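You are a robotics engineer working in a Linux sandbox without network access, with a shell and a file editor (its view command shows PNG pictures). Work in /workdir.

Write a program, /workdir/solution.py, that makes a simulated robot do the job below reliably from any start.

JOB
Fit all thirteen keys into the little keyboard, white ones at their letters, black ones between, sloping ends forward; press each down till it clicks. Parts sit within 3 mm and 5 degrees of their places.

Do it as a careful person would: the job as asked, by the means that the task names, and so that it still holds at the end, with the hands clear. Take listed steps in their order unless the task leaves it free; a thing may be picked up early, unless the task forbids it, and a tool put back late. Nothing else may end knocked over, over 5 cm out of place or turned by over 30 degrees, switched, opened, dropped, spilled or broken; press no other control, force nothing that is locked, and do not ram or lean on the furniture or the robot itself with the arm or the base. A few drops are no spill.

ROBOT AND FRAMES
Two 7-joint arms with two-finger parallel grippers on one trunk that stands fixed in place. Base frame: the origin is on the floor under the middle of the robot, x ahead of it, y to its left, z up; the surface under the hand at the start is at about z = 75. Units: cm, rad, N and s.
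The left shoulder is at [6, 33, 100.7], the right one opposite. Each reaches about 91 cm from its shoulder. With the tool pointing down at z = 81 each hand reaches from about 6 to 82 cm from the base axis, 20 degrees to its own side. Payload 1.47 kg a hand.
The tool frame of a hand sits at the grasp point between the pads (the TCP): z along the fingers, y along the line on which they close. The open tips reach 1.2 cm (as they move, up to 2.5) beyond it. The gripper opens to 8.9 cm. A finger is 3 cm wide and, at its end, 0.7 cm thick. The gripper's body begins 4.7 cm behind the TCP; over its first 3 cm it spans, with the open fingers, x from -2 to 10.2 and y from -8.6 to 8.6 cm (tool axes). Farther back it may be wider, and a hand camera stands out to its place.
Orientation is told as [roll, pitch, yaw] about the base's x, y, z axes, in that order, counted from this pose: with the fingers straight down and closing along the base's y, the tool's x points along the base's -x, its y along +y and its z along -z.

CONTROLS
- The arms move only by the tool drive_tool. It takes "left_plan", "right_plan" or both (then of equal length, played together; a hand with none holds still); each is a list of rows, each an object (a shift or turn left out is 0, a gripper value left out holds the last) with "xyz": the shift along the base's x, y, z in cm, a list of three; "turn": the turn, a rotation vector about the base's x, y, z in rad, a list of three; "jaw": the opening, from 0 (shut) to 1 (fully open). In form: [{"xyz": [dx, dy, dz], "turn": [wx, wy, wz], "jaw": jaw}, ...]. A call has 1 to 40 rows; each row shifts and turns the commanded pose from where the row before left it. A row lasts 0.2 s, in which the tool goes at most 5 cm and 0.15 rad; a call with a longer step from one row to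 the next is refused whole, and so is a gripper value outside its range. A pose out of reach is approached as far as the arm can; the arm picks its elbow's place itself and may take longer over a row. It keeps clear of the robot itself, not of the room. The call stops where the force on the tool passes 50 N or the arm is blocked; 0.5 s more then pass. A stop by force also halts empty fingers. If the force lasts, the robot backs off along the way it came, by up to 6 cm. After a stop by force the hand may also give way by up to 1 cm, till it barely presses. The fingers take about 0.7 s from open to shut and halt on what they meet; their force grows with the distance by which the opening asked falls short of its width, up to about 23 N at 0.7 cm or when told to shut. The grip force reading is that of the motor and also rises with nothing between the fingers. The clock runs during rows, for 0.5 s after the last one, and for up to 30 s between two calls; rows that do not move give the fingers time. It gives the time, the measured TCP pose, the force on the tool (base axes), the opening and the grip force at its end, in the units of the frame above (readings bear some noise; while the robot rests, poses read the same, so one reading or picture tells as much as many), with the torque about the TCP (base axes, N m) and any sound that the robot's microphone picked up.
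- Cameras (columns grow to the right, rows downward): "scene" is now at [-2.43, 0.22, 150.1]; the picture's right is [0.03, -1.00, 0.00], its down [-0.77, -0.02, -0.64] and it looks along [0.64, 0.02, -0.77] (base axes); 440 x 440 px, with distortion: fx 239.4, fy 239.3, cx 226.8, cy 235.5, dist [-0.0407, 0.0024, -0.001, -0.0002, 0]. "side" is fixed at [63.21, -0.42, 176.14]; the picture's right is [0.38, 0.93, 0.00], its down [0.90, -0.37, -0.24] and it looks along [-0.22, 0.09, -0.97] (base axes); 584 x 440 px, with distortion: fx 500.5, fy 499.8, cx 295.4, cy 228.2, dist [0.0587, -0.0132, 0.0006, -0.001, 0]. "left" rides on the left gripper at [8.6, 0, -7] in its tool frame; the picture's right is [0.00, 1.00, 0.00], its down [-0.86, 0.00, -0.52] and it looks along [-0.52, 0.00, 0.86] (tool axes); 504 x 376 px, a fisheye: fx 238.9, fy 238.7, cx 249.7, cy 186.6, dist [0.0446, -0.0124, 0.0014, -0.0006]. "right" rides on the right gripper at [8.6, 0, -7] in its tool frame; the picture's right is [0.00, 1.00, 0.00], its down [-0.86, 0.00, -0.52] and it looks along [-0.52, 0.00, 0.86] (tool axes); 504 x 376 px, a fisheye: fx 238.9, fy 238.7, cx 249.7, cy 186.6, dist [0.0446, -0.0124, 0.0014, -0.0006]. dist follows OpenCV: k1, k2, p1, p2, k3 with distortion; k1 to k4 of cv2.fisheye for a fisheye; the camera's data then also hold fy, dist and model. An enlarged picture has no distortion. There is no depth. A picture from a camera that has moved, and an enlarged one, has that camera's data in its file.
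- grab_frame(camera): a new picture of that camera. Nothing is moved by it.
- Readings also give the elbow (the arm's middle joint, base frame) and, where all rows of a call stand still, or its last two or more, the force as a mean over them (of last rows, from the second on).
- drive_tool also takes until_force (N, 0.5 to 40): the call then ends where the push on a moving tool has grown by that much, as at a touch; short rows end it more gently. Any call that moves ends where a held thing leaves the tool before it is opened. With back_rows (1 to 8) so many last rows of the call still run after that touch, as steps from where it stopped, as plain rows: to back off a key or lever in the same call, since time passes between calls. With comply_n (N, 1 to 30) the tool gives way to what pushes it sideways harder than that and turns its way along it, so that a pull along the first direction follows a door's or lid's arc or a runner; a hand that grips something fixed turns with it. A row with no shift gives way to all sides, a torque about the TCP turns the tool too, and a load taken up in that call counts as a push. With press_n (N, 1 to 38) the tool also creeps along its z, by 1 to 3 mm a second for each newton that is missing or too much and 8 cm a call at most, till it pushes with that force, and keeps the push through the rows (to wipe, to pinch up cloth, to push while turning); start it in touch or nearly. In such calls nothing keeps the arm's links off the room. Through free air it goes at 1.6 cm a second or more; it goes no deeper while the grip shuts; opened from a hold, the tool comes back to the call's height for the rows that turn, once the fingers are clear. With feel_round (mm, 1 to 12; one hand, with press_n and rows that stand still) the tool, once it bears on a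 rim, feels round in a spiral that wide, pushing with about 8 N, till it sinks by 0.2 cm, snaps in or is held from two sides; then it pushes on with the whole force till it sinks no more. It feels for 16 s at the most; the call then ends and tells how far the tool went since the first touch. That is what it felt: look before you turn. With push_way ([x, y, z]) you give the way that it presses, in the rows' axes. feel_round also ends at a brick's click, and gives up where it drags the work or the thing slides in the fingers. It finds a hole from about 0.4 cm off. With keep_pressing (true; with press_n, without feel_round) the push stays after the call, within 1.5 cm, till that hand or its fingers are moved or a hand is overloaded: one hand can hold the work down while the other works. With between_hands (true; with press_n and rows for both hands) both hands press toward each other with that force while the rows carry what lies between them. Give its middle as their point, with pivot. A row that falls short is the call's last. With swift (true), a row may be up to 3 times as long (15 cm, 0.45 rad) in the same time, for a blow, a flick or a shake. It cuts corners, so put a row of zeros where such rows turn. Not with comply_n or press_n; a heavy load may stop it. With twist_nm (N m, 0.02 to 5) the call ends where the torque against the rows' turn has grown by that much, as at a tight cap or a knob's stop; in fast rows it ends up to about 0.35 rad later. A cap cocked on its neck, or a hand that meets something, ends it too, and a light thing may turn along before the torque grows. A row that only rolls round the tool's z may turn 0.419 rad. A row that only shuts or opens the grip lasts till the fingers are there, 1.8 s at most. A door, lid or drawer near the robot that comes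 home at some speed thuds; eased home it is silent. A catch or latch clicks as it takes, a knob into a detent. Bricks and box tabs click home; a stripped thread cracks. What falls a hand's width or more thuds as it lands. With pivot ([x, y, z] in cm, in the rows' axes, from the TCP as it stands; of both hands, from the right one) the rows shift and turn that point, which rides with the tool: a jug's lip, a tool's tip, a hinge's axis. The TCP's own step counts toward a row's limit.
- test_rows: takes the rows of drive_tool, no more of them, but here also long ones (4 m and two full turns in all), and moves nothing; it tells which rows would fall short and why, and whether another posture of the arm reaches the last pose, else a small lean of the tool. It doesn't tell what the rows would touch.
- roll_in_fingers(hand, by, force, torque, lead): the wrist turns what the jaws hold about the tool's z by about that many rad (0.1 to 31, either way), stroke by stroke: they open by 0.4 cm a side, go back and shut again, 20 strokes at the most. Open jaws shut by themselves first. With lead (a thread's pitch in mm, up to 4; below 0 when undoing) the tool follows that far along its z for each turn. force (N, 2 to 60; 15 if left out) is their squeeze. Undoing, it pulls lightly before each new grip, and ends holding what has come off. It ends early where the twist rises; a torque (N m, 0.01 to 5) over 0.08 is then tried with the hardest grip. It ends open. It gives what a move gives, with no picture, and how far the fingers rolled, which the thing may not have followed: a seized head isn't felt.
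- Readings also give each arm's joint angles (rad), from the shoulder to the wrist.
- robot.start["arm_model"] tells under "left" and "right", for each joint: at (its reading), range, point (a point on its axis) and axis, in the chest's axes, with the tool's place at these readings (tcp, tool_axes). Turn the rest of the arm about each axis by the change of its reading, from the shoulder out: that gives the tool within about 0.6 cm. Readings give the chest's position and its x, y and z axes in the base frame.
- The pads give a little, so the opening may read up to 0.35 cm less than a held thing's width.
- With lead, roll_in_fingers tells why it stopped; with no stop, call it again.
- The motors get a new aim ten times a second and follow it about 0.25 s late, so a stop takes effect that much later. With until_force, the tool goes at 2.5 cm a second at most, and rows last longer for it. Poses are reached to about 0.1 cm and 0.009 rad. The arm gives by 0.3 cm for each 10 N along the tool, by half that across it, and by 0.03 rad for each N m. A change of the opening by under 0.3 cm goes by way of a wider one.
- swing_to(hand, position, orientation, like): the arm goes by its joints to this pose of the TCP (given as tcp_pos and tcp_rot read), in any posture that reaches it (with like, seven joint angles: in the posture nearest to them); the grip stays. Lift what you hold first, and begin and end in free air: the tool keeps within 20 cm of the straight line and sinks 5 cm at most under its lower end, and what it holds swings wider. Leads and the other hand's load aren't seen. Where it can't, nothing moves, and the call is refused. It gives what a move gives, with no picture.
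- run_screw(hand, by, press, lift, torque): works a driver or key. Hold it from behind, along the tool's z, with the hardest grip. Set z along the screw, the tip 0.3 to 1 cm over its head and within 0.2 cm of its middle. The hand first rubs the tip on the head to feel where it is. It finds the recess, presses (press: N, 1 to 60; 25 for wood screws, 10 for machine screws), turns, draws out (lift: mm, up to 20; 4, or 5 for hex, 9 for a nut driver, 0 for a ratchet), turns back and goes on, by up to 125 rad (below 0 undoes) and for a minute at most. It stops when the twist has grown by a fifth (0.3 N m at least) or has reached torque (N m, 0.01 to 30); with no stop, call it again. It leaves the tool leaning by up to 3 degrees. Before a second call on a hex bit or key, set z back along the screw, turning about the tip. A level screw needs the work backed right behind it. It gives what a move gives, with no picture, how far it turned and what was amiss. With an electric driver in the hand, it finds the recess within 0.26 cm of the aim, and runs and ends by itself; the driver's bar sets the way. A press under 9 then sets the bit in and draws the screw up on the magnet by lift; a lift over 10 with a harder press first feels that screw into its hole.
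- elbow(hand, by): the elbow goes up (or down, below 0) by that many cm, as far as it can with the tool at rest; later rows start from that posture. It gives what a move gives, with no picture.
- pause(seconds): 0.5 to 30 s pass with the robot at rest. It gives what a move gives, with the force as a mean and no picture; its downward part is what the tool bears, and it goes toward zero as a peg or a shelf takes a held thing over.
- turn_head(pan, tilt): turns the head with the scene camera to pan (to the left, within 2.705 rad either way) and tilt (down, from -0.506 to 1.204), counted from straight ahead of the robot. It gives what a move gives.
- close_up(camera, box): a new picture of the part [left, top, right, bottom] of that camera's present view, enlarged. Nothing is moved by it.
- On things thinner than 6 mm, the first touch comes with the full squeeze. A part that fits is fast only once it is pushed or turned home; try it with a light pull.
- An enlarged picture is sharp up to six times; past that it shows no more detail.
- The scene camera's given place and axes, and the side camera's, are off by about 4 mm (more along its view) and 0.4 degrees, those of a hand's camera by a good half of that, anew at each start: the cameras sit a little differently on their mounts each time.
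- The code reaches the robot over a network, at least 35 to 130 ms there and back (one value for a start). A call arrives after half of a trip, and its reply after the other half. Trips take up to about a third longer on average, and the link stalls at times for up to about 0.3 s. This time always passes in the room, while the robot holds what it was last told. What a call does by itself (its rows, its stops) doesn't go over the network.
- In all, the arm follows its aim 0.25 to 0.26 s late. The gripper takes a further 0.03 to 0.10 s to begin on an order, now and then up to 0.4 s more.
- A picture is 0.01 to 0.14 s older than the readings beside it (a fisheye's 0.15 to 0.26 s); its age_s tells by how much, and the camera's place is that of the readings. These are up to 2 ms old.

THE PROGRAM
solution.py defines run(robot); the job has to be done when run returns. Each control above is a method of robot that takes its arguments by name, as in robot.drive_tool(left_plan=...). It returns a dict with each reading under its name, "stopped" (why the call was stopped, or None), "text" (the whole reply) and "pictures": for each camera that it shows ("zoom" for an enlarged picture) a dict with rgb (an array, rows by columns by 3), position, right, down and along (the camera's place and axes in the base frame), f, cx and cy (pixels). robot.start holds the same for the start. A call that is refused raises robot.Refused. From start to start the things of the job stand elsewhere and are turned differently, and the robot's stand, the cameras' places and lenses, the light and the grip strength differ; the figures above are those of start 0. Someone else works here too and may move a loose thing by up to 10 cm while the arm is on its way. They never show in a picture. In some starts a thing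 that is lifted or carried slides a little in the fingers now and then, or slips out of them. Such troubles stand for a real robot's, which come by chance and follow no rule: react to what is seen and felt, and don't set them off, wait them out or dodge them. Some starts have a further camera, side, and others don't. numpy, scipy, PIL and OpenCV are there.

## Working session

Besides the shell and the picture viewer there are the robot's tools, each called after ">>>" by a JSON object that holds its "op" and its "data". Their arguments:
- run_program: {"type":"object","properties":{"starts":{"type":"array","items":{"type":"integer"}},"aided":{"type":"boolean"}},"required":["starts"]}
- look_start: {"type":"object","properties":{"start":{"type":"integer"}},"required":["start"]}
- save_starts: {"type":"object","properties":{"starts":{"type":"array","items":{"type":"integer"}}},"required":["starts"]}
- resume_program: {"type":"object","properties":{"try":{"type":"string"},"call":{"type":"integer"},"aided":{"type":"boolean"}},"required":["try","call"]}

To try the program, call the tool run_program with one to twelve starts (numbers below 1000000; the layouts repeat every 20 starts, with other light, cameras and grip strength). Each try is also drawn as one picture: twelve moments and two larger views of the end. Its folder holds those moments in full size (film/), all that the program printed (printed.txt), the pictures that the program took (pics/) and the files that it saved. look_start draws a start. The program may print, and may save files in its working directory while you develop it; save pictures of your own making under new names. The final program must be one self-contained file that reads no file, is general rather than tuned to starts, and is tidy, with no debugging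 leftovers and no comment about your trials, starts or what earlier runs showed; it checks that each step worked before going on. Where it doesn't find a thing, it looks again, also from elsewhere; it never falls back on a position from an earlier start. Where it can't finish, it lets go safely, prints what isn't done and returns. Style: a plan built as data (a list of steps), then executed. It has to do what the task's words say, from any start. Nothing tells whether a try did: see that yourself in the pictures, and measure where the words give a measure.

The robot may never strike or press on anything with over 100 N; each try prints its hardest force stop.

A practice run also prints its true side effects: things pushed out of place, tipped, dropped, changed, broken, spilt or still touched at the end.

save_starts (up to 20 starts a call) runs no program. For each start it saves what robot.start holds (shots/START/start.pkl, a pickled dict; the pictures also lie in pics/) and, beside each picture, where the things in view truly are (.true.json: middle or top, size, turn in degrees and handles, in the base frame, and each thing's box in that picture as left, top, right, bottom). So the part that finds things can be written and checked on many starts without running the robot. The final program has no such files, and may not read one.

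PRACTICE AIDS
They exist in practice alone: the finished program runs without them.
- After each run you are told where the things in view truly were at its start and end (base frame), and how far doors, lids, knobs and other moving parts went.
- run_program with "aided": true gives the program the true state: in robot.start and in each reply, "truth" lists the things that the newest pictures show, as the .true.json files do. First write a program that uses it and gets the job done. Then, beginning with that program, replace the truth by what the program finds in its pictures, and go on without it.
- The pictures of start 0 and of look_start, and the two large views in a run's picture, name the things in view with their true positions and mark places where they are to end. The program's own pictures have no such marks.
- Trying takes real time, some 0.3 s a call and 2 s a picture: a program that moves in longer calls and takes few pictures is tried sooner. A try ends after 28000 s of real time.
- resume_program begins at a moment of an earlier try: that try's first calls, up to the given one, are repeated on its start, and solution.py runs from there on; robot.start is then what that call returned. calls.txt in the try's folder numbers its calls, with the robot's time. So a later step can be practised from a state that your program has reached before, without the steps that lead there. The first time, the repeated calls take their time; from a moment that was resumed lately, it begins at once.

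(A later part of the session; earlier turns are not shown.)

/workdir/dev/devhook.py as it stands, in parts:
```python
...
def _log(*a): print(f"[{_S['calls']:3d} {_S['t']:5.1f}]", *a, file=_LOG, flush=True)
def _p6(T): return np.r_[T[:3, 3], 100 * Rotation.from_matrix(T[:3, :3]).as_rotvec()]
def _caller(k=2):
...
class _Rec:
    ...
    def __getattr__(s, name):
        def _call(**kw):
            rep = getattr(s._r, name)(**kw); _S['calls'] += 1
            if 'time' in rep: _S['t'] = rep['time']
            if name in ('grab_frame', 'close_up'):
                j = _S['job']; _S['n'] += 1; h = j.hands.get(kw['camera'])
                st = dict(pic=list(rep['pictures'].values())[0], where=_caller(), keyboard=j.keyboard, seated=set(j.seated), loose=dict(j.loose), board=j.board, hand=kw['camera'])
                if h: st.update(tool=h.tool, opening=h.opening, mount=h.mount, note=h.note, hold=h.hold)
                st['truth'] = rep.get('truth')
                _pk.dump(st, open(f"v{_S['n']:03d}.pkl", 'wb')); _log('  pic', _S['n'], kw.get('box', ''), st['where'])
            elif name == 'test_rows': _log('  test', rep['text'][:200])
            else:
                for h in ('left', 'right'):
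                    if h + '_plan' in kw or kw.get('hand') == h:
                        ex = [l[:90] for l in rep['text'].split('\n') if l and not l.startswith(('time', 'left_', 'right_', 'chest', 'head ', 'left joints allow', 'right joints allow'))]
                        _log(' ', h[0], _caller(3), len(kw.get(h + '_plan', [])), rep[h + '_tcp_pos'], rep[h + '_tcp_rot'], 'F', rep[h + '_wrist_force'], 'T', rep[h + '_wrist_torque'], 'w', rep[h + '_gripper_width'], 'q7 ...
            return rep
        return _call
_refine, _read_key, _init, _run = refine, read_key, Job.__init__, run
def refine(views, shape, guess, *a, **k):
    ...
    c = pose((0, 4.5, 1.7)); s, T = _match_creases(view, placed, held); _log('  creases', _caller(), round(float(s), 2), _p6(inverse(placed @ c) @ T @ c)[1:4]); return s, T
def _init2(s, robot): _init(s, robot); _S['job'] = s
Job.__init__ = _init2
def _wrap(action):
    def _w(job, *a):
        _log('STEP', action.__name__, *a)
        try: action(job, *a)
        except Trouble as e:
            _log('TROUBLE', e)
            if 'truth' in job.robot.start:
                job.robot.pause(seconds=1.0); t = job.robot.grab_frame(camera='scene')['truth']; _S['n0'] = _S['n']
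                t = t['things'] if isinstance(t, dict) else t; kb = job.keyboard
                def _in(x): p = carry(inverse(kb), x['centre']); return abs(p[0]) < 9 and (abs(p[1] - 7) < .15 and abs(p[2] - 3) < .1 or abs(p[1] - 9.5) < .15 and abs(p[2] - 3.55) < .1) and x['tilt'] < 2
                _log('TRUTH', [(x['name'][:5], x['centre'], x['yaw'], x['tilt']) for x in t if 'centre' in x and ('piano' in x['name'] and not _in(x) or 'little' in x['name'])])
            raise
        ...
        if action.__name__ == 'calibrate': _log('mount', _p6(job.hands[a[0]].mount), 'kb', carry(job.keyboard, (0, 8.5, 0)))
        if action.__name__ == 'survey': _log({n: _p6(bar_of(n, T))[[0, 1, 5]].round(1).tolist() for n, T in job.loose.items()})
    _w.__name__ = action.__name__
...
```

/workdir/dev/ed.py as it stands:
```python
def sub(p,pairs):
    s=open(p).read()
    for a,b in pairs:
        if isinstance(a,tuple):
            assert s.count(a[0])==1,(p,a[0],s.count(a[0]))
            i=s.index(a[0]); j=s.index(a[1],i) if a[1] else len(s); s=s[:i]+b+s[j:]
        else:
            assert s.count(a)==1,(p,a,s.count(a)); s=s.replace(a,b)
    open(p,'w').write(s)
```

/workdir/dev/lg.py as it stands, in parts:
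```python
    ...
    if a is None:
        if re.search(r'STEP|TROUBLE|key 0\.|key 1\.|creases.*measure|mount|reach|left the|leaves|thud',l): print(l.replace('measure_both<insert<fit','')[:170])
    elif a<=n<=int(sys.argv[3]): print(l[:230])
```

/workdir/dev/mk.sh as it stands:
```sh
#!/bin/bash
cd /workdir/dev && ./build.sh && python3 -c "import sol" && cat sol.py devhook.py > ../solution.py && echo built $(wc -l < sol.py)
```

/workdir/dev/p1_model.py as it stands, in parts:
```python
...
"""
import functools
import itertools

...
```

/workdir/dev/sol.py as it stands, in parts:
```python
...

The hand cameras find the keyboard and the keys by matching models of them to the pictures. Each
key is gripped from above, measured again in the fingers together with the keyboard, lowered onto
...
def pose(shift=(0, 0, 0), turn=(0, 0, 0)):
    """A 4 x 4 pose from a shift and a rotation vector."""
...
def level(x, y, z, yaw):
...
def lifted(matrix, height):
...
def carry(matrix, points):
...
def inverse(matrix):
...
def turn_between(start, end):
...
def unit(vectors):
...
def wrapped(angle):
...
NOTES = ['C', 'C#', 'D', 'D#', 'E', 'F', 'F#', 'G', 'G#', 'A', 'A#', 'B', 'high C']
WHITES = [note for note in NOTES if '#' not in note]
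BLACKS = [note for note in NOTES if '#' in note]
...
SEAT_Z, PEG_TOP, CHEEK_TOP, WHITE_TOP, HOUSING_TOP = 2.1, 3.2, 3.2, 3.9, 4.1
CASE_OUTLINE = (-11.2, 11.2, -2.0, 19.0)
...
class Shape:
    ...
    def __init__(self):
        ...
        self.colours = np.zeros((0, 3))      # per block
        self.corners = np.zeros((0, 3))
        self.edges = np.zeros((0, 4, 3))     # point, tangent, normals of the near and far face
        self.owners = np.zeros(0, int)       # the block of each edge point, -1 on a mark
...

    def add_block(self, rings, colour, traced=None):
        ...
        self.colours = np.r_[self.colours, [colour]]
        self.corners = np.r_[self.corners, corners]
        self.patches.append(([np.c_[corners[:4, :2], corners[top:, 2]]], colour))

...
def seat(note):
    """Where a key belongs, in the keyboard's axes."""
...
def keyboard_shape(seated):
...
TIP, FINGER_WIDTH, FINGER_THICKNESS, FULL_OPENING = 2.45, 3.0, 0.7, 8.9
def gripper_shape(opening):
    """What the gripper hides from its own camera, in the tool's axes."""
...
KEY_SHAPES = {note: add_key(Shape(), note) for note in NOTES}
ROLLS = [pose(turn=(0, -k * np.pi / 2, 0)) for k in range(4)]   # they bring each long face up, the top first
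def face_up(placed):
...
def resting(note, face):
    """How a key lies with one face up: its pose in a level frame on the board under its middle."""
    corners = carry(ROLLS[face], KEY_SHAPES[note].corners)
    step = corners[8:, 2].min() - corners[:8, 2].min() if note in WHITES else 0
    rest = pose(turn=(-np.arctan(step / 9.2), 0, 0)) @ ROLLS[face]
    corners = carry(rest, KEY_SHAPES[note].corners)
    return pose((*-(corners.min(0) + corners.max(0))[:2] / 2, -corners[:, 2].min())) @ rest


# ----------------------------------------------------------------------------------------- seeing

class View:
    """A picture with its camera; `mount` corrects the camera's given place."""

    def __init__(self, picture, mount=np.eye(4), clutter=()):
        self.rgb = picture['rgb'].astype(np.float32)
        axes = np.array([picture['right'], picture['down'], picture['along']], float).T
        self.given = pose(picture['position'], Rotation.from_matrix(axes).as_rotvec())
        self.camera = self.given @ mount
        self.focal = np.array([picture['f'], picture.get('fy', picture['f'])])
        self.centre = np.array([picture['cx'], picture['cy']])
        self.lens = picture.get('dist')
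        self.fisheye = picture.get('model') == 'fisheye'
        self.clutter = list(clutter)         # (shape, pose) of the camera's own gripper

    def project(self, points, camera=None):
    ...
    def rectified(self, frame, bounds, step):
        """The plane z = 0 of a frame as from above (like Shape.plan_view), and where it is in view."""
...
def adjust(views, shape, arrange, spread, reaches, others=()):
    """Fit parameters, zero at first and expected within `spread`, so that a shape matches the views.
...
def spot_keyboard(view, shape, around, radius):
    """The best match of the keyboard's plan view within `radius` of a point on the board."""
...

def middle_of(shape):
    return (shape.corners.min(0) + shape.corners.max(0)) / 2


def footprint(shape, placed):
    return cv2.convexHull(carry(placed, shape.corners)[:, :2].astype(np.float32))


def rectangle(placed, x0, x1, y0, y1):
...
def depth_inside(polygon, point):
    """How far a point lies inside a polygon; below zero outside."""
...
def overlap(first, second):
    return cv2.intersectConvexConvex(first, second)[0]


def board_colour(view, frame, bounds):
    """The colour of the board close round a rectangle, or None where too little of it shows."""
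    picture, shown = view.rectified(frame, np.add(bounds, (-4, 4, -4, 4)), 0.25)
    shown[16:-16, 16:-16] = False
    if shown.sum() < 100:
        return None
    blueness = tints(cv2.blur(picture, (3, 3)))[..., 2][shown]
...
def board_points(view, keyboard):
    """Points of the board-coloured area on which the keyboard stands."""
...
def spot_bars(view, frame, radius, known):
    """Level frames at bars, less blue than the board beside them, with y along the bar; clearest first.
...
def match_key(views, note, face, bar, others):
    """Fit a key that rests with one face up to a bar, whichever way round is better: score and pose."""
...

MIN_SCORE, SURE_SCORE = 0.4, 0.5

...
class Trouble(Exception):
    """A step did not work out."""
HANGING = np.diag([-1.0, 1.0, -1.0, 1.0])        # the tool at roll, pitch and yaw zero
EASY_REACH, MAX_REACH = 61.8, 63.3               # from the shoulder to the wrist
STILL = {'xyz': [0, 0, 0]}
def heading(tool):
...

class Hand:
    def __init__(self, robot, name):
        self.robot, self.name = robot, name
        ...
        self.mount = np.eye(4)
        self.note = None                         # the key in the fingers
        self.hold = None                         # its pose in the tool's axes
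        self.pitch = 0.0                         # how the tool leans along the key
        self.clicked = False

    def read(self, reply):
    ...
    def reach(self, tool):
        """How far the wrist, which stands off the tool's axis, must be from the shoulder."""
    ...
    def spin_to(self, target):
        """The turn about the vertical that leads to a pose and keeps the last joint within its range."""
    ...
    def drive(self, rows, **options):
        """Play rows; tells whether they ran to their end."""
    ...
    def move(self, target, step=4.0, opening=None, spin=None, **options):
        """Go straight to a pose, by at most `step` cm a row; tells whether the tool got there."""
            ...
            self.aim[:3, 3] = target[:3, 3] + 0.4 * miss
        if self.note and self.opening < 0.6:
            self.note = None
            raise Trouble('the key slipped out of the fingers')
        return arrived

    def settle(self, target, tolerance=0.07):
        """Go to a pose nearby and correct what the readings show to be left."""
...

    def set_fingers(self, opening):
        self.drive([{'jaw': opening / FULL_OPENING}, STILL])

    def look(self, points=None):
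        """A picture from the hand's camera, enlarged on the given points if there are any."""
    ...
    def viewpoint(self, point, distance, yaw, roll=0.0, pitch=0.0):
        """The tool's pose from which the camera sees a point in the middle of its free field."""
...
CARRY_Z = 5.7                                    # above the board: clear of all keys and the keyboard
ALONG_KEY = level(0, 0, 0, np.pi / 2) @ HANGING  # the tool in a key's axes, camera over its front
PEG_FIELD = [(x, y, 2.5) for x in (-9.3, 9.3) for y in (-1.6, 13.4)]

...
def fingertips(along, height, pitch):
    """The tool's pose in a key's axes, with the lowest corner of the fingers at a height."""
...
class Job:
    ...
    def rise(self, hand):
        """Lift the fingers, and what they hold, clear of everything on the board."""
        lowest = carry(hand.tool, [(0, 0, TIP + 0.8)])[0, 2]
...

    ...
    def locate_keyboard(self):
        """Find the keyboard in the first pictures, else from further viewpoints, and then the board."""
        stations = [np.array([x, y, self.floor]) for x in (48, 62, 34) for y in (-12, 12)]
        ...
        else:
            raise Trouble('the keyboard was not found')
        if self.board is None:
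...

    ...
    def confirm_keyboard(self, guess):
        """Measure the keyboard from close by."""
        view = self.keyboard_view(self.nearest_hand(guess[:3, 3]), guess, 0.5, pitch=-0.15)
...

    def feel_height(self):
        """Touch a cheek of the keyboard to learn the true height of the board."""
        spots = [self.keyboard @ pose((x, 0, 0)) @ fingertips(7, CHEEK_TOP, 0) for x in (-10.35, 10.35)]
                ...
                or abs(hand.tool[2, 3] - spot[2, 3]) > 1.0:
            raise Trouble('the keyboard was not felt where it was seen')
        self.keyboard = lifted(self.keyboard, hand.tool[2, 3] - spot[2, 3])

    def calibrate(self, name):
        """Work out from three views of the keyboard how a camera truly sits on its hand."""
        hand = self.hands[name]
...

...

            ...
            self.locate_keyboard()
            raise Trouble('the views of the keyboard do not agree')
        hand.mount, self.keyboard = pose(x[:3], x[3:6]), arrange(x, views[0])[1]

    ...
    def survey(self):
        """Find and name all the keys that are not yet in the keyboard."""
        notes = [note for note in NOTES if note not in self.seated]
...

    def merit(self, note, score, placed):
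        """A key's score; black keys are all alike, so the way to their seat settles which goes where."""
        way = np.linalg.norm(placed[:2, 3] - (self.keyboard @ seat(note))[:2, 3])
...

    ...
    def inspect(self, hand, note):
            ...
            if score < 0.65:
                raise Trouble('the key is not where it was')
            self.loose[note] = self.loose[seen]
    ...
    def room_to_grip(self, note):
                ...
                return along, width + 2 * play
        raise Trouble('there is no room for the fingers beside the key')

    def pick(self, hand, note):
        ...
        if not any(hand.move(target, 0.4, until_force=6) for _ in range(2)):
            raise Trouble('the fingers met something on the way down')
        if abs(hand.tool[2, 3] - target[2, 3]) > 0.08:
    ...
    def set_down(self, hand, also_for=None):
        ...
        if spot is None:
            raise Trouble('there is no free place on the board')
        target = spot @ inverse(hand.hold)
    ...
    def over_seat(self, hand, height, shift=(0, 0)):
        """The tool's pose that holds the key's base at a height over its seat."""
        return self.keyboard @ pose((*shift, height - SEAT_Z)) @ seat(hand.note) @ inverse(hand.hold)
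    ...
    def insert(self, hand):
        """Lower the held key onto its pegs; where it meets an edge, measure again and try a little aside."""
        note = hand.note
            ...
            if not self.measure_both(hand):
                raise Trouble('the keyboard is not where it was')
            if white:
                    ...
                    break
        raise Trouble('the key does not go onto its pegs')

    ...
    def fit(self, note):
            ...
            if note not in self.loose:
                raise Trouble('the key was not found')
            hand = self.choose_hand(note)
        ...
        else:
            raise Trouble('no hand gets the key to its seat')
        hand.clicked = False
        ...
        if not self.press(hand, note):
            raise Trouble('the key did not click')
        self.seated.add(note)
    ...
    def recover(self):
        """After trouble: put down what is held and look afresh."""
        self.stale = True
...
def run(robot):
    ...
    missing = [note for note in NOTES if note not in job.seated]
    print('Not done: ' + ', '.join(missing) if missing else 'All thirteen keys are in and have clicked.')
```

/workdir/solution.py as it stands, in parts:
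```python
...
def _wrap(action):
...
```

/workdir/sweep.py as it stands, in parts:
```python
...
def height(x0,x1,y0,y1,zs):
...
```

```bash
cd /workdir/dev; cp p5_job.py p5_old.txt; cat > e1.py <<'EOF'
from ed import sub
sub('p1_model.py',[
("""        self.corners = np.zeros((0, 3))
""","""        self.blocks = []                     # the corners of each block
        self.corners = np.zeros((0, 3))      # those of all
"""),
("""        self.corners = np.r_[self.corners, corners]
""","""        self.blocks.append(corners)
        self.corners = np.r_[self.corners, corners]
"""),
("""    step = corners[8:, 2].min() - corners[:8, 2].min() if note in WHITES else 0
    rest = pose(turn=(-np.arctan(step / 9.2), 0, 0)) @ ROLLS[face]
    corners = carry(rest, KEY_SHAPES[note].corners)
    return pose((*-(corners.min(0) + corners.max(0))[:2] / 2, -corners[:, 2].min())) @ rest
""","""    step = corners[8:, 2].min() - corners[:8, 2].min() if note in WHITES else 0
    rest = pose(turn=(-np.arctan(step / 9.2), 0, 0)) @ ROLLS[face]
    corners = carry(rest, KEY_SHAPES[note].corners)
    return pose((*-(corners.min(0) + corners.max(0))[:2] / 2, -corners[:, 2].min())) @ rest


def middle_of(shape):
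    return (shape.corners.min(0) + shape.corners.max(0)) / 2


def length_of(note):
    return KEY_SHAPES[note].corners[:, 1].max()


def centre_of(note, placed):
    return carry(placed, middle_of(KEY_SHAPES[note]))


def bar_of(note, placed, floor):
    \"\"\"A level frame on the board under a key's middle, with y along the key.\"\"\"
    return level(*centre_of(note, placed)[:2], floor, np.arctan2(-placed[0, 1], placed[1, 1]))
"""),
])
sub('p3_spot.py',[
("""def middle_of(shape):
    return (shape.corners.min(0) + shape.corners.max(0)) / 2


def footprint(shape, placed):
    return cv2.convexHull(carry(placed, shape.corners)[:, :2].astype(np.float32))
""","""def footprint(corners, placed):
    return cv2.convexHull(carry(placed, corners)[:, :2].astype(np.float32))
"""),
("""    return cv2.intersectConvexConvex(first, second)[0]
""","""    return cv2.intersectConvexConvex(first, second)[0]


def collides(shape, placed, things):
    \"\"\"Whether a shape that comes down from above to a pose meets any of the things.\"\"\"
    return any(carry(at, block)[:, 2].max() > carry(placed, own)[:, 2].min()
               and overlap(footprint(block, at), footprint(own, placed))
               for thing, at in things for block in thing.blocks for own in shape.blocks)
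"""),
(("""MIN_SCORE, SURE_SCORE""",None),'''MIN_SCORE, SURE_SCORE = 0.38, 0.5


def identify(views, notes, bar, others):
    """Which of the notes' keys may lie at a bar: for each its score and pose, the likeliest first."""
    def fit(note):
        return max((match_key(views, note, face, bar, others) for face in range(4)), key=lambda fit: fit[0])

    fits, blacks = {note: fit(note) for note in notes if note in WHITES}, [note for note in notes if note in BLACKS]
    if blacks and all(score < MIN_SCORE for score, _ in fits.values()):
        fits = dict.fromkeys(blacks, fit(blacks[0]))
    return dict(sorted(((note, fit) for note, fit in fits.items() if fit[0] > MIN_SCORE), key=lambda item: -item[1][0]))


def match_creases(view, gripped):
    """A black key's pose in the fingers, from the lines across it; most often it sits as it was gripped."""
    step, pivot = 0.025, np.array([4.5, 1.7])
    _, eye_y, eye_z = carry(inverse(gripped), view.camera[:3, 3])
    line = view.rectified(gripped @ pose((0, 0, 2.9)), (-0.3, 0.3, -4, 13), step)[0].mean(1)
    rise = np.linalg.norm(np.gradient(line, axis=0), axis=1) / np.sqrt(line.mean(1) + 40)
    rise = ndimage.gaussian_filter1d(ndimage.maximum_filter1d(rise, 3), 1.0)
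    shift, lift, pitch = np.meshgrid(np.linspace(-0.8, 0.8, 65), np.linspace(-0.9, 0.1, 21), np.linspace(-0.2, 0.2, 81))
    strength = -sum(weight * np.log1p((change / usual) ** 2)
                    for change, usual, weight in ((shift, 0.15, 0.05), (lift, 0.1, 0.03), (pitch, 0.01, 0.03)))
    for y, z in [(0, 0), (0.03, 1.72), (0.5, 2.9), (9.02, 2.9)] - pivot:
        y, z = pivot[0] + shift + y - z * pitch, pivot[1] + lift + z + y * pitch
        seen_at = eye_y + (y - eye_y) * (eye_z - 2.9) / (eye_z - z)
        strength += np.interp((seen_at + 4) / step - 0.5, np.arange(len(rise)), rise / (rise + 0.8)) / 4
    shift, lift, pitch = (change.flat[strength.argmax()] for change in (shift, lift, pitch))
    return gripped @ pose((0, pivot[0] + shift, pivot[1] + lift), (pitch, 0, 0)) @ pose((0, *-pivot))
'''),
])
sub('p4_hand.py',[
("""EASY_REACH, MAX_REACH""","""ALONG_KEY = level(0, 0, 0, np.pi / 2) @ HANGING  # the tool in a key's axes, camera over its front
EASY_REACH, MAX_REACH"""),
("""class Hand:
""",'''def fingertips(along, height, pitch=0.0):
    """The tool's pose in a key's axes, with the lowest corner of the fingers at a height."""
    return pose((0, along, height + FINGER_WIDTH / 2 * abs(np.sin(pitch))), (pitch, 0, 0)) @ pose((0, 0, TIP)) @ ALONG_KEY


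class Grip:
    """A way to hold a key from over one face: so far along it, with the tips so deep below that face.

    The tool leans along the key by `pitch`; its camera is toward the key's front unless `backward`.
    """

    def __init__(self, note, face, along, depth, pitch=0.0, backward=False):
        blocks = KEY_SHAPES[note].blocks
        corners = carry(ROLLS[face], blocks[0] if along < 6.3 else blocks[-1])
        (left, _, _), (right, _, top) = corners.min(0), corners.max(0)
        self.note, self.face, self.along, self.pitch, self.backward = note, face, along, pitch, backward
        self.width = right - left
        self.tool = (inverse(ROLLS[face]) @ pose(((left + right) / 2, 0, 0)) @ fingertips(along, top - depth, pitch)
                     @ level(0, 0, 0, np.pi * backward))


class Hand:
'''),
("""        self.note = None                         # the key in the fingers
        self.hold = None                         # its pose in the tool's axes
        self.pitch = 0.0                         # how the tool leans along the key
""","""        self.grip = None                         # on the key in the fingers
        self.hold = self.first_hold = None       # that key's pose in the tool's axes, now and when gripped
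"""),
("""        if self.note and self.opening < 0.6:
            self.note = None
""","""        if self.grip and self.opening < 0.6:
            self.grip = None
"""),
("""    def set_fingers(self, opening):
        self.drive([{'jaw': opening / FULL_OPENING}, STILL])
""",'''    def unwind(self, height):
        """Swing the arm into its plain posture, with the tool at easy reach and at a height."""
        bearing = self.bearing(self.tool[:2, 3])
        self.move(lifted(self.aim, max(height - self.aim[2, 3], 0)))
        spot = self.shoulder[:2] + 47 * np.array([np.cos(bearing), np.sin(bearing)])
        target = level(*spot, height, heading(self.tool)) @ HANGING
        self.move(target)
        self.read(self.robot.swing_to(hand=self.name, position=target[:3, 3].tolist(), orientation=[0, 0, heading(target)],
                                      like=[-self.side * bearing, 0, 0, 2.0, 0, 1.1, float(self.joints[6])]))
        self.aim = self.tool

    def set_fingers(self, opening):
        self.drive([{'jaw': opening / FULL_OPENING}, STILL])

    def close_on(self, grip, placed):
        """Shut the fingers on a key at a pose; they open again if it is not what they meet."""
        opening = self.opening
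        self.set_fingers(0)
        if abs(self.opening - grip.width) > 0.35:
            self.set_fingers(opening)
            raise Trouble('the fingers did not close on the key')
        offset = carry(inverse(placed @ grip.tool), self.tool[:3, 3]) * (1, 0, 1)
        self.grip, self.hold = grip, inverse(grip.tool @ pose(offset))
        self.first_hold = self.hold

    def let_go(self, play):
        self.grip = None
        self.set_fingers(self.opening + 2 * play)
'''),
])
EOF
python3 e1.py
cat > p5_job.py <<'EOF'


# -------------------------------------------------------------------------------------------- job

SURFACE = 75.5                                   # the rough height of the work surface
CARRY_Z = 5.7                                    # above the board: clear of all keys and the keyboard
PEG_FIELD = [(x, y, 2.5) for x in (-9.3, 9.3) for y in (-1.6, 13.4)]
BAR_FIELD = [(x, y, z) for x in (-2.5, 2.5) for y in (-9, 9) for z in (0, 2.5)]


def end_grips(note, face, backward):
    """Grips near either end of a key; each leaves room for the other hand at the other end."""
    depth, inset = (1.5 if face % 2 == 0 else 0.95, 1.5) if note in BLACKS else (0.95, 2.0)
    return [Grip(note, face, along, depth, 0.0, backward) for along in (inset, length_of(note) - inset)]


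class Job:
    def __init__(self, robot):
        self.robot = robot
        self.hands = {name: Hand(robot, name) for name in ('left', 'right')}
        self.keyboard = None                     # its pose
        self.board = None                        # its outline
        self.seated = set()
        self.body = keyboard_shape(self.seated)
        self.loose = {}                          # the poses of the keys that lie about, by note
        self.stale = True                        # whether those need a new survey
        self.tried = dict.fromkeys(NOTES, 0)

    # ---- getting about

    @property
    def floor(self):
        return SURFACE if self.keyboard is None else self.keyboard[2, 3]

    def other(self, hand):
        return self.hands['right' if hand.name == 'left' else 'left']

    def nearest_hand(self, point):
        return min(self.hands.values(), key=lambda hand: np.linalg.norm(point - hand.shoulder))

    def above(self, tool):
        return lifted(tool, self.floor + CARRY_Z + TIP + 0.3 - tool[2, 3])

    def rise(self, hand):
        """Lift the fingers, and what they hold, clear of everything on the board."""
        lowest = carry(hand.tool, [(0, 0, TIP + 0.8)])[0, 2]
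        if hand.grip:
            lowest = carry(hand.tool @ hand.hold, KEY_SHAPES[hand.grip.note].corners)[:, 2].min()
        if lowest < self.floor + CARRY_Z - 0.9:
            hand.move(lifted(hand.aim, self.floor + CARRY_Z - lowest), 1.5)

    def park(self, hand):
        spot = np.array([33, 45 * hand.side, self.floor + 22])
        if np.linalg.norm(hand.tool[:3, 3] - spot) > 5:
            self.rise(hand)
            target = level(*spot, hand.bearing(spot) + 0.6 * hand.side) @ HANGING
            hand.move(target, 4.8, spin=hand.spin_to(target))

    def travel(self, hand, target, opening=None):
        """Make room, then go to a pose above the board, if need be in a better posture of the arm."""
        if np.linalg.norm(self.other(hand).tool[:2, 3] - target[:2, 3]) < 38:
            self.park(self.other(hand))
        self.rise(hand)
        step = 3.0 if hand.grip else 4.8
        if np.abs(hand.joints[[0, 2]]).max() < 2.9 and hand.move(target, step, opening, hand.spin_to(target)):
            return
        self.park(self.other(hand))
        hand.unwind(self.floor + CARRY_Z + 12)
        if not hand.move(target, step, opening, hand.spin_to(target)):
            raise Trouble('the hand did not get to its place')

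    def view_of(self, hand, point, distance, yaw, roll=0.0, pitch=0.0, field=None):
        """Go and look at a point; where that is out of reach, from as near there as the hand gets."""
        target = hand.viewpoint(point, distance, yaw, roll, pitch)
        while hand.reach(target) > EASY_REACH:
            target = pose((*unit(hand.shoulder[:2] - target[:2, 3]), 0)) @ target
        self.travel(hand, target, 0.0)
        return hand.look(field)

    def overview(self, point):
        return self.view_of(self.nearest_hand(point), point, 32, 0.0, pitch=0.14)

    # ---- the keyboard

    def locate_keyboard(self):
        """Find the keyboard in the first pictures, else from further viewpoints, and then the board."""
        stations = [np.array([x, y, self.floor]) for x in (48, 62, 34) for y in (-12, 12)]
        first = []
        if self.keyboard is None:
            first = [View(self.robot.start['pictures'][name]) for name in ('scene', 'left', 'right')]
            around, radius = np.array([50, 0, SURFACE]), 32
        else:
            around, radius = carry(self.keyboard, (0, 8.5, 0)), 14
            stations.insert(0, around)
        for view in itertools.chain(first, map(self.overview, stations)):
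            score, guess = spot_keyboard(view, self.body, around, radius)
            if score > 0.45 and self.confirm_keyboard(guess):
                break
        else:
            raise Trouble('the keyboard was not found')
        if self.board is None:
            points = [board_points(view, self.keyboard) for view in first + [view]]
            outline = rectangle(self.keyboard, *CASE_OUTLINE)
            self.board = cv2.convexHull(np.vstack([outline, *points]).astype(np.float32))

    def keyboard_view(self, hand, keyboard, twist, roll=0.0, pitch=0.0):
        centre = carry(keyboard, (0, 6, 2))
        yaw = hand.bearing(centre) + twist * hand.side
        return self.view_of(hand, centre, 20, yaw, roll, pitch, carry(keyboard, PEG_FIELD))

    def confirm_keyboard(self, guess):
        """Measure the keyboard from close by."""
        view = self.keyboard_view(self.nearest_hand(guess[:3, 3]), guess, 0.5, pitch=-0.15)
        _, guess = spot_keyboard(view, self.body, carry(guess, (0, 8.5, 0)), 3)
        doubt = 1.0 if self.keyboard is None else 0.0
        placed, support = refine([view], self.body, guess, (1, 1, doubt, 0, 0, 0.05), (0.6, 0.4, 0.2, 0.1))
        if support > 0.55:
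            self.keyboard = placed
        return support > 0.55

    def feel_height(self):
        """Touch a cheek of the keyboard to learn the true height of the board."""
        spots = [self.keyboard @ pose((x, 0, 0)) @ fingertips(7, CHEEK_TOP) for x in (-10.35, 10.35)]
        hand, spot = min(itertools.product(self.hands.values(), spots), key=lambda pair: pair[0].reach(pair[1]))
        self.travel(hand, self.above(spot), 0.0)
        if hand.move(lifted(spot, -1.2), 0.3, until_force=3) or abs(hand.tool[2, 3] - spot[2, 3]) > 1.0:
            raise Trouble('the keyboard was not felt where it was seen')
        self.keyboard = lifted(self.keyboard, hand.tool[2, 3] - spot[2, 3])

    def calibrate(self, name):
        """Work out from three views of the keyboard how a camera truly sits on its hand."""
        hand = self.hands[name]
        views = [self.keyboard_view(hand, self.keyboard, *stance)
                 for stance in ((2.2, 0, 0), (0.5, -0.35 * hand.side, 0), (0.5, 0, -0.25))]

        def arrange(x, view):
            return view.given @ pose(x[:3], x[3:6]), self.keyboard @ level(*x[6:8], 0, x[8])

        spread = [0.5] * 3 + [0.01] * 3 + [1, 1, 0.02]
        x, support = adjust(views, self.body, arrange, spread, (0.7, 0.5, 0.3, 0.15, 0.1))
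        if support < 0.6:
            raise Trouble('the views of the keyboard do not agree')
        hand.mount, self.keyboard = pose(x[:3], x[3:6]), arrange(x, views[0])[1]

    # ---- finding the loose keys

    def scenery(self, without=None):
        return [(self.body, self.keyboard)] + [(KEY_SHAPES[note], placed) for note, placed in self.loose.items()
                                               if note != without]

    def sight_keys(self, centre, notes, margin, found):
        """Look closer at each bar round a point; returns `found` with the keys among them added."""
        def likeliest(fits):
            note, (score, placed) = next(iter(fits.items()))
            return score, KEY_SHAPES[note], placed

        def known():
            return [(self.body, self.keyboard)] + [fit[1:] for fit in map(likeliest, found) if fit[0] > SURE_SCORE]

        view, hand, tried = self.overview(centre), self.nearest_hand(centre), []
        for bar in spot_bars(view, pose(centre), 28, known()):
            taken = tried + [footprint(shape.corners, placed) for shape, placed in known()]
            if depth_inside(self.board, bar[:2, 3]) > -margin and all(depth_inside(area, bar[:2, 3]) < -0.5 for area in taken):
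                tried.append(rectangle(bar, -1, 1, -4, 4))
                fits = identify([hand.look(carry(bar, BAR_FIELD))], notes, bar, known())
                found = found + [fits] * bool(fits)
        kept, areas = [], []
        for fits in sorted(found, key=lambda fits: -likeliest(fits)[0]):
            _, shape, placed = likeliest(fits)
            area = footprint(shape.corners, placed)
            if all(overlap(area, other) < 0.4 * cv2.contourArea(area) for other in areas):
                kept.append(fits)
                areas.append(area)
        return kept

    def survey(self):
        """Find and name all the keys that are not yet in the keyboard."""
        notes = [note for note in NOTES if note not in self.seated]
        low, high = self.board.min(0)[0], self.board.max(0)[0]
        rounds = [(0, [(0.5, 0.25), (0.5, 0.75)]), (3, [(0.7, 0.85), (0.7, 0.5), (0.7, 0.15)]),
                  (12, [(0.2, 0.1), (0.2, 0.5), (0.2, 0.9)])]
        found = []
        for margin, stations in rounds:
            for station in stations:
                found = self.sight_keys(np.r_[low + (high - low) * station, self.floor], notes, margin, found)
            merits = np.array([[self.merit(note, *fits[note]) if note in fits else 0 for note in notes] for fits in found])
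            pairs = zip(*linear_sum_assignment(merits.reshape(-1, len(notes)), maximize=True))
            self.loose = {notes[j]: found[i][notes[j]][1] for i, j in pairs if merits[i, j] > 0}
            if len(self.loose) == len(notes):
                break
        self.stale = False

    def merit(self, note, score, placed):
        """A key's score; black keys are all alike, so the way to their seat settles which goes where."""
        return score - 2e-5 * self.way_to_seat(note, placed) ** 2 * (note in BLACKS)

    def way_to_seat(self, note, placed):
        return np.linalg.norm(centre_of(note, placed) - centre_of(note, self.keyboard @ seat(note)))

    def inspect(self, hand, note, pitch):
        """Look at a loose key from close by; tells whether it is that key and lies as it was thought to."""
        placed = self.loose[note]
        bar, face = bar_of(note, placed, self.floor), face_up(placed)
        field = carry(bar, np.multiply(BAR_FIELD, (1, 0.7 if note in BLACKS else 1, 1)))
        if face and note in WHITES:
            over = lifted(self.above(bar @ ALONG_KEY), 4)
            stances = [(over @ pose((0, aside, 0)), 0.0) for aside in (-11, 11)]
        else:
            grip = self.seat_grips(note, pitch)[0]
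            stances = [(self.above(bar @ resting(note, 0) @ grip.tool), grip.width + 2.2)]
        views = []
        for target, opening in stances:
            self.travel(hand, target, opening)
            views.append(hand.look(field))
        fits = identify(views, [other for other in NOTES if other not in self.seated], bar, self.scenery(note))
        seen = note if note in BLACKS and note in fits else next(iter(fits), None)
        if seen is None or (seen in WHITES) != (note in WHITES):
            raise Trouble('the key is not where it was')
        self.loose[note] = self.loose.get(seen)
        self.loose[seen] = fits[seen][1]
        if self.loose[note] is None:
            del self.loose[note]
        return (seen == note and np.linalg.norm(turn_between(placed, self.loose[note])) < 0.3
                and np.linalg.norm(centre_of(note, self.loose[note]) - centre_of(note, placed)) < 1.5)

    # ---- handling the loose keys

    def seat_grips(self, note, pitch):
        """The grips with which a key can be set in, the best first; shallow where a finger meets a neighbour."""
        if note in BLACKS:
            return [Grip(note, 0, along, 1.75, pitch) for along in (4.5, 3.5, 5.5)]
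        index = NOTES.index(note)
        depths = (0.62,) if set(NOTES[max(index - 1, 0):index + 2]) & self.seated else (1.15, 0.62)
        return [Grip(note, 0, along, depth, pitch) for depth in depths for along in (8.3, 9.5, 10.7, 7.0)]

    def choose_hand(self, note):
        """The hand that reaches the key and, if any does, its seat, with the least lean that this takes."""
        def cost(option):
            hand, pitch = option
            near, far = (hand.reach(self.above(placed @ self.seat_grips(note, pitch)[0].tool))
                         for placed in (upright, self.keyboard @ seat(note)))
            return near > MAX_REACH, far > MAX_REACH, max(near, far * (far <= MAX_REACH), EASY_REACH) + 4 * abs(pitch), near

        upright = bar_of(note, self.loose[note], self.floor) @ resting(note, 0)
        if face_up(self.loose[note]):
            return self.nearest_hand(upright[:3, 3]), 0.0
        return min(itertools.product(self.hands.values(), (0, 0.12, -0.12, 0.25, -0.25)), key=cost)

    def pick(self, hand, grips):
        """Take a key with the first grip that has room for the fingers; tells whether any has."""
        note = grips[0].note
        placed = self.loose[note]
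        for grip, play in itertools.product(grips, (0.6, 0.3, 0.15)):
            target, opening = placed @ grip.tool, grip.width + 2 * play
            if hand.reach(self.above(target)) <= MAX_REACH and not collides(gripper_shape(opening), target, self.scenery(note)):
                break
        else:
            return False
        if np.linalg.norm((self.above(target) - hand.tool)[:3]) > 2:
            self.travel(hand, self.above(target), opening)
        hand.move(lifted(target, self.floor + 3.6 + TIP - target[2, 3]), 1.0, opening)
        if not any(hand.move(target, 0.4, until_force=6) for _ in range(2)):
            raise Trouble('the fingers met something on the way down')
        if abs(hand.tool[2, 3] - target[2, 3]) > 0.08:
            hand.move(target, 0.4)
        hand.close_on(grip, placed)
        del self.loose[note]
        return True

    def free_spot(self, hand, shared):
        """The nearest place on the board with room for the held key; in reach of both hands if `shared`."""
        note, grip = hand.grip.note, hand.grip
        low, high = self.board.min(0)[0], self.board.max(0)[0]
        obstacles = [footprint(shape.corners, placed) for shape, placed in self.scenery()]
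        rest, half = resting(note, grip.face), length_of(note) / 2
        bars = [level(x, y, self.floor, yaw) for yaw in np.arange(4) * np.pi / 2
                for x in np.arange(low[0], high[0], 1.5) for y in np.arange(low[1], high[1], 1.5)]
        bars.sort(key=lambda bar: np.linalg.norm((bar @ rest @ grip.tool - hand.tool)[:2, 3])
                  + 5 * abs(wrapped(heading(bar @ rest @ grip.tool) - heading(hand.tool))))
        for hands in [[hand, self.other(hand)]] * shared + [[hand]]:
            for bar in bars:
                if all(user.reach(self.above(bar @ rest @ grip.tool)) < EASY_REACH for user in hands) \
                        and min(depth_inside(self.board, corner) for corner in rectangle(bar, -1.5, 1.5, -half, half)) > 1 \
                        and not any(overlap(rectangle(bar, -4, 4, -half - 1, half + 1), area) for area in obstacles):
                    return bar @ rest
        raise Trouble('there is no free place on the board')

    def set_down(self, hand, shared=False):
        """Lay the held key on a free part of the board."""
        note, spot = hand.grip.note, self.free_spot(hand, shared)
        target = spot @ inverse(hand.hold)
        self.travel(hand, lifted(target, CARRY_Z))
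        hand.move(lifted(target, 1.5), 1.5, until_force=3)
        hand.move(lifted(target, -0.4), 0.2, until_force=2.5)
        hand.let_go(0.5)
        self.loose[note] = spot

    def turn_over(self, giver, note, face):
        """Roll a key by a quarter turn, to a face, by passing it to the other hand; tells whether it could be taken."""
        taker, lying = self.other(giver), face_up(self.loose[note])
        stance = pose(turn=(-giver.side * np.pi / 4, 0, 0)) @ level(0, 0, 0, np.pi) @ HANGING
        backward = (stance @ inverse(end_grips(note, lying, False)[0].tool) @ end_grips(note, face, False)[0].tool)[2, 2] > 0
        if not self.pick(giver, end_grips(note, lying, backward)):
            return False
        grip = max(end_grips(note, face, backward), key=lambda grip: abs(grip.along - giver.grip.along))
        key, point = stance @ giver.hold, centre_of(note, self.free_spot(giver, True)) + (0, 0, 9)
        key = pose(point - centre_of(note, key)) @ key
        self.park(taker)
        self.travel(giver, key @ inverse(giver.hold))
        target = key @ grip.tool
        if not (taker.move(target @ pose((0, 0, -12)), 4.8, grip.width + 1.6, taker.spin_to(target))
                and taker.move(target @ pose((0, 0, -4)), 2.0)
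                and any(taker.move(target, 0.4, until_force=5) for _ in range(2))):
            taker.move(taker.aim @ pose((0, 0, -12)), 2.0)
            raise Trouble('the other hand did not get to the key')
        try:
            taker.close_on(grip, key)
            giver.let_go(0.8)
        finally:
            empty = giver if taker.grip else taker
            empty.move(empty.aim @ pose((0, 0, -12)), 2.0)
            self.park(empty)
        self.set_down(taker)
        return True

    def drag_clear(self, hand, note):
        raise Trouble('there is no room for the fingers beside the key')

    def fetch(self, note):
        """Get a key into a hand that can set it in; first stand it upright, in the open and within reach."""
        for _ in range(10):
            if self.stale or note not in self.loose:
                self.survey()
            if note not in self.loose:
                raise Trouble('the key was not found')
            hand, pitch = self.choose_hand(note)
            if not self.inspect(hand, note, pitch):
                continue
            face = face_up(self.loose[note])
            if face and self.turn_over(hand, note, 1 if face == 2 else 0):
                continue
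            if not face and self.pick(hand, self.seat_grips(note, pitch)):
                if hand.reach(self.over_seat(hand, CARRY_Z)) <= MAX_REACH:
                    return hand
                self.set_down(hand, shared=True)
            elif self.pick(hand, [Grip(note, face, along, 0.8) for along in np.arange(0, length_of(note) + 0.1, 0.5)]):
                self.set_down(hand)
            else:
                self.drag_clear(hand, note)
        raise Trouble('no hand gets the key to its seat')

    # ---- fitting

    def measure_both(self, hand):
        """Measure the keyboard and the held key in the same pictures."""
        shape, key = KEY_SHAPES[hand.grip.note], hand.tool @ hand.hold
        views = [hand.look(), hand.look(carry(key, shape.corners + 1.2 * np.sign(shape.corners - middle_of(shape))))]
        keyboard, support = refine(views, self.body, self.keyboard, (0.5, 0.5, 0.03, 0, 0, 0.03),
                                   (0.5, 0.25, 0.12, 0.08), [(shape, key)])
        if support < 0.55:
            raise Trouble('the keyboard is not where it was')
        self.keyboard = keyboard
        if hand.grip.note in WHITES:
            spread, reaches = (0.05, 0.4, 0.2, 0.04, 0.005, 0.008), (0.5, 0.25, 0.12, 0.08)
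        else:
            key = match_creases(views[1], hand.tool @ hand.first_hold)
            spread, reaches = (0.05, 0, 0, 0, 0.01, 0.006), (0.25, 0.12, 0.08)
        key, support = refine(views, shape, key, spread, reaches, [(self.body, keyboard)])
        if support > 0.5:
            hand.hold = inverse(hand.tool) @ key

    def over_seat(self, hand, height, shift=(0, 0)):
        """The tool's pose that holds the key's base at a height over its seat."""
        return self.keyboard @ pose((*shift, height - SEAT_Z)) @ seat(hand.grip.note) @ inverse(hand.hold)

    def key_height(self, hand):
        return carry(inverse(self.keyboard) @ hand.tool @ hand.hold, middle_of(KEY_SHAPES[hand.grip.note]) * (1, 1, 0))[2]

    def bring_over_pegs(self, hand, shift):
        """Measure, and hold the key just over its pegs or its slot; tells whether it got there untouched."""
        note = hand.grip.note
        self.travel(hand, self.over_seat(hand, *((CARRY_Z,) if note in WHITES else (CARRY_Z + 0.5, (0, -1.3)))))
        self.measure_both(hand)
        if note in BLACKS:
            hand.move(self.over_seat(hand, HOUSING_TOP + 0.6, shift), 1.0)
            hand.settle(self.over_seat(hand, HOUSING_TOP + 0.15, shift))
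            return True
        index = WHITES.index(note)
        left, right = (bool(self.seated & set(side)) for side in (WHITES[:index][-1:], WHITES[index + 1:][:1]))
        clear = (shift[0] + 0.2 * (left - right), shift[1] - 0.1)
        hand.move(self.over_seat(hand, HOUSING_TOP + 0.5, clear), 1.0)
        if left and right:
            hand.settle(self.over_seat(hand, HOUSING_TOP + 0.15, clear))
        if not any(hand.move(self.over_seat(hand, PEG_TOP + 0.3, clear), 0.25, until_force=3.5) for _ in range(2)):
            return False
        hand.settle(self.over_seat(hand, PEG_TOP + 0.2, shift))
        return True

    def insert(self, hand):
        """Lower the held key onto its pegs; where it meets an edge, measure again and try a little aside."""
        goal, deep_enough = (2.75, 3.0) if hand.grip.note in WHITES else (2.6, 3.35)
        for shift in ((0, 0), (0, 0), (0, 0.18), (0, -0.18), (0.1, 0), (-0.1, 0), (0, 0.35), (0, -0.35)):
            for _ in range(3 * self.bring_over_pegs(hand, shift)):
                before = self.key_height(hand)
                hand.move(self.over_seat(hand, goal, shift), 0.15, until_force=4)
                if self.key_height(hand) < deep_enough:
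                    return
                if self.key_height(hand) > before - 0.1:
                    break
        raise Trouble('the key does not go onto its pegs')

    def press(self, hand, note, pitch):
        """Press a key that stands on its pegs down with the shut fingertips, till it clicks and is level."""
        top, middle, span = (2.9, 4.525, 2.5) if note in BLACKS else (1.8, 7.4, 3.0)
        for along, force in ((0, 12), (0, 18), (span, 15), (-span, 15), (0, 22)):
            touch = self.keyboard @ seat(note) @ fingertips(middle + along, top, pitch)
            hand.move(lifted(hand.aim, touch[2, 3] + 1.6 - hand.aim[2, 3]), 1.0)
            hand.move(lifted(touch, 1.5), 1.0, 0.0)
            hand.move(lifted(touch, -2.2), 0.25, until_force=force)
            if hand.clicked and abs(hand.tool[2, 3] - touch[2, 3]) < 0.25:
                self.seated.add(note)
                self.body = keyboard_shape(self.seated)
                return
        raise Trouble('the key did not click')

    def fit_next(self, notes):
        """Fit the one of these keys that lies nearest, so that none is carried over another."""
        def order(note):
            way = -depth_inside(case, centre_of(note, self.loose[note])) if note in self.loose else np.inf
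            return self.tried[note] // 2, way

        case = rectangle(self.keyboard, *CASE_OUTLINE)
        note = min((note for note in notes if note not in self.seated), key=order)
        self.tried[note] += 1
        hand = self.fetch(note)
        hand.clicked, pitch = False, hand.grip.pitch
        self.insert(hand)
        hand.let_go(0.3)
        self.press(hand, note, pitch)

    def recover(self):
        """After trouble: put down what is held and look afresh."""
        self.stale = True
        for hand in self.hands.values():
            if hand.grip:
                self.set_down(hand)
        if self.keyboard is not None:
            self.locate_keyboard()

    def withdraw(self):
        for hand in self.hands.values():
            self.park(hand)


PLAN = [(Job.locate_keyboard,), (Job.feel_height,), (Job.calibrate, 'right'), (Job.calibrate, 'left'), (Job.survey,),
        *[(Job.fit_next, WHITES)] * len(WHITES), *[(Job.fit_next, BLACKS)] * len(BLACKS), (Job.withdraw,)]
ATTEMPTS = 3


def run(robot):
    job, upset = Job(robot), False
    for action, *arguments in PLAN:
        for attempt in range(ATTEMPTS):
            try:
                if upset:
                    job.recover()
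                upset = False
                action(job, *arguments)
                break
            except (Trouble, robot.Refused) as trouble:
                print(action.__name__, '-', trouble)
                upset = True
        else:
            break
    missing = [note for note in NOTES if note not in job.seated]
    print('Not done: ' + ', '.join(missing) if missing else 'All thirteen keys are in and have clicked.')
EOF
cat > e2.py <<'EOF'
from ed import sub
sub('devhook.py',[
("st.update(tool=h.tool, opening=h.opening, mount=h.mount, note=h.note, hold=h.hold)","st.update(tool=h.tool, opening=h.opening, mount=h.mount, note=h.grip and h.grip.note, hold=h.hold, first_hold=h.first_hold)"),
("'q7', rep[h + '_joint angles'][6], 'el', round(rep[h + '_elbow'][2]), *ex)","'q', np.round(rep[h + '_joint angles'], 1)[[0, 1, 2, 6]], *ex)"),
(("_refine, _read_key, _init","def _init2"),'''_refine, _identify, _init, _run = refine, identify, Job.__init__, run
def refine(views, shape, guess, *a, **k):
    T, s = _refine(views, shape, guess, *a, **k); c = _caller()
    _log('  fit', c, 'body' if len(shape.planes) > 3 else 'key', round(s, 2), _p6(inverse(guess) @ T))
    return T, s
def identify(views, notes, bar, others):
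    r = _identify(views, notes, bar, others)
    _log('  ident', _caller()[:10], _p6(bar)[[0, 1, 5]], [(n, round(float(s), 2), face_up(T)) for n, (s, T) in list(r.items())[:2]], [_p6(bar_of(n, T, 0))[[0, 1, 5]] for n, (s, T) in list(r.items())[:1]])
    return r
_match_creases = match_creases
def match_creases(view, placed):
    c = pose((0, 4.5, 1.7)); T = _match_creases(view, placed); _log('  creases', _caller(), _p6(inverse(placed @ c) @ T @ c)[1:4]); return T
_fetch = Job.fetch
def _fetch2(s, note): _log('FETCH', note); return _fetch(s, note)
Job.fetch = _fetch2
'''),
("_log('STEP', action.__name__, *a)","_log('STEP', action.__name__)"),
("except Trouble as e:","except (Trouble, job.robot.Refused) as e:"),
("_p6(bar_of(n, T))[[0, 1, 5]]","_p6(bar_of(n, T, 0))[[0, 1, 5]]"),
])
EOF
python3 e2.py; sed -i "s/STEP|TROUBLE/FETCH|TROUBLE|TRUTH/" lg.py; ./mk.sh; python3 -m pyflakes sol.py 2>/dev/null | head
```

```text
built 1269
```

```bash
cd /workdir/dev; cat > e3.py <<'EOF'
from ed import sub
sub('p5_job.py',[
("""            elif self.pick(hand, [Grip(note, face, along, 0.8) for along in np.arange(0, length_of(note) + 0.1, 0.5)]):
""","""            elif self.pick(hand, any_grips(note, face)):
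"""),
("""class Job:
""",'''def any_grips(note, face):
    """Shallow grips all along a key, from its middle outward."""
    places = sorted(np.arange(0.5, length_of(note), 1.0), key=lambda along: abs(along - length_of(note) / 2))
    return [Grip(note, face, along, 0.8) for along in places]


class Job:
'''),
("""        self.tried = dict.fromkeys(NOTES, 0)
""","""        self.tried = dict.fromkeys(NOTES, 0)     # how often each key was gone for
        self.upset = False                       # whether the last step ended in trouble
"""),
(("    def recover(self):",None),'''    # ---- steps and trouble

    def recover(self):
        """After trouble: put down what is held and look afresh."""
        self.stale = True
        for hand in self.hands.values():
            if hand.grip:
                self.set_down(hand)
        if self.keyboard is not None:
            self.locate_keyboard()
        self.upset = False

    def attempt(self, action, *arguments):
        """Do a step of the plan, again after trouble; tells whether it worked."""
        for _ in range(ATTEMPTS):
            try:
                if self.upset:
                    self.recover()
                action(self, *arguments)
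                return True
            except (Trouble, self.robot.Refused) as trouble:
                print(f'{action.__name__}: {trouble}')
                self.upset = True
        return False

    def withdraw(self):
        """Leave the hands empty and clear of the work."""
        for hand in self.hands.values():
            with contextlib.suppress(Trouble, self.robot.Refused):
                if hand.grip:
                    self.set_down(hand)
            with contextlib.suppress(Trouble, self.robot.Refused):
                if hand.grip:
                    hand.move(lifted(hand.aim, self.floor - hand.aim[2, 3]), 0.3, until_force=2.5)
                    hand.let_go(0.5)
                self.park(hand)


PLAN = [(Job.locate_keyboard,), (Job.feel_height,), (Job.calibrate, 'right'), (Job.calibrate, 'left'), (Job.survey,),
        *[(Job.fit_next, WHITES)] * len(WHITES), *[(Job.fit_next, BLACKS)] * len(BLACKS)]


def run(robot):
    job = Job(robot)
    for step in PLAN:
        if not job.attempt(*step):
            break
    job.withdraw()
    missing = [note for note in NOTES if note not in job.seated]
    print('Not fitted: ' + ', '.join(missing) if missing else 'All thirteen keys are in and have clicked.')
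'''),
("""SURFACE = 75.5 ""","""ATTEMPTS = 5                                     # at each step of the plan
SURFACE = 75.5 """),
])
sub('p1_model.py',[("import functools\n","import contextlib\nimport functools\n")])
EOF
python3 e3.py
cat > scr1.py <<'EOF'

def scramble(job):
    rng = np.random.default_rng(int(abs(job.keyboard[0, 3]) * 1000))
    for kind in (BLACKS, WHITES):
        for note, faces in zip(rng.permutation([n for n in kind if n in job.loose]), ([int(rng.choice([1, 3]))], [int(rng.choice([1, 3])), 2])):
            note = str(note)
            for face in faces:
                hand, pitch = job.choose_hand(note)
                _log('SCRAMBLE', note, face, job.inspect(hand, note, pitch))
                if not job.turn_over(hand, note, face): _log('no room')
    job.stale = True
def scramble_once(job):
    if not hasattr(job, 'scrambled'): job.scrambled = True; scramble(job)
PLAN.insert(5, (_wrap(scramble_once),))
EOF
./mk.sh; cat scr1.py >> ../solution.py
```

```text
built 1292
```

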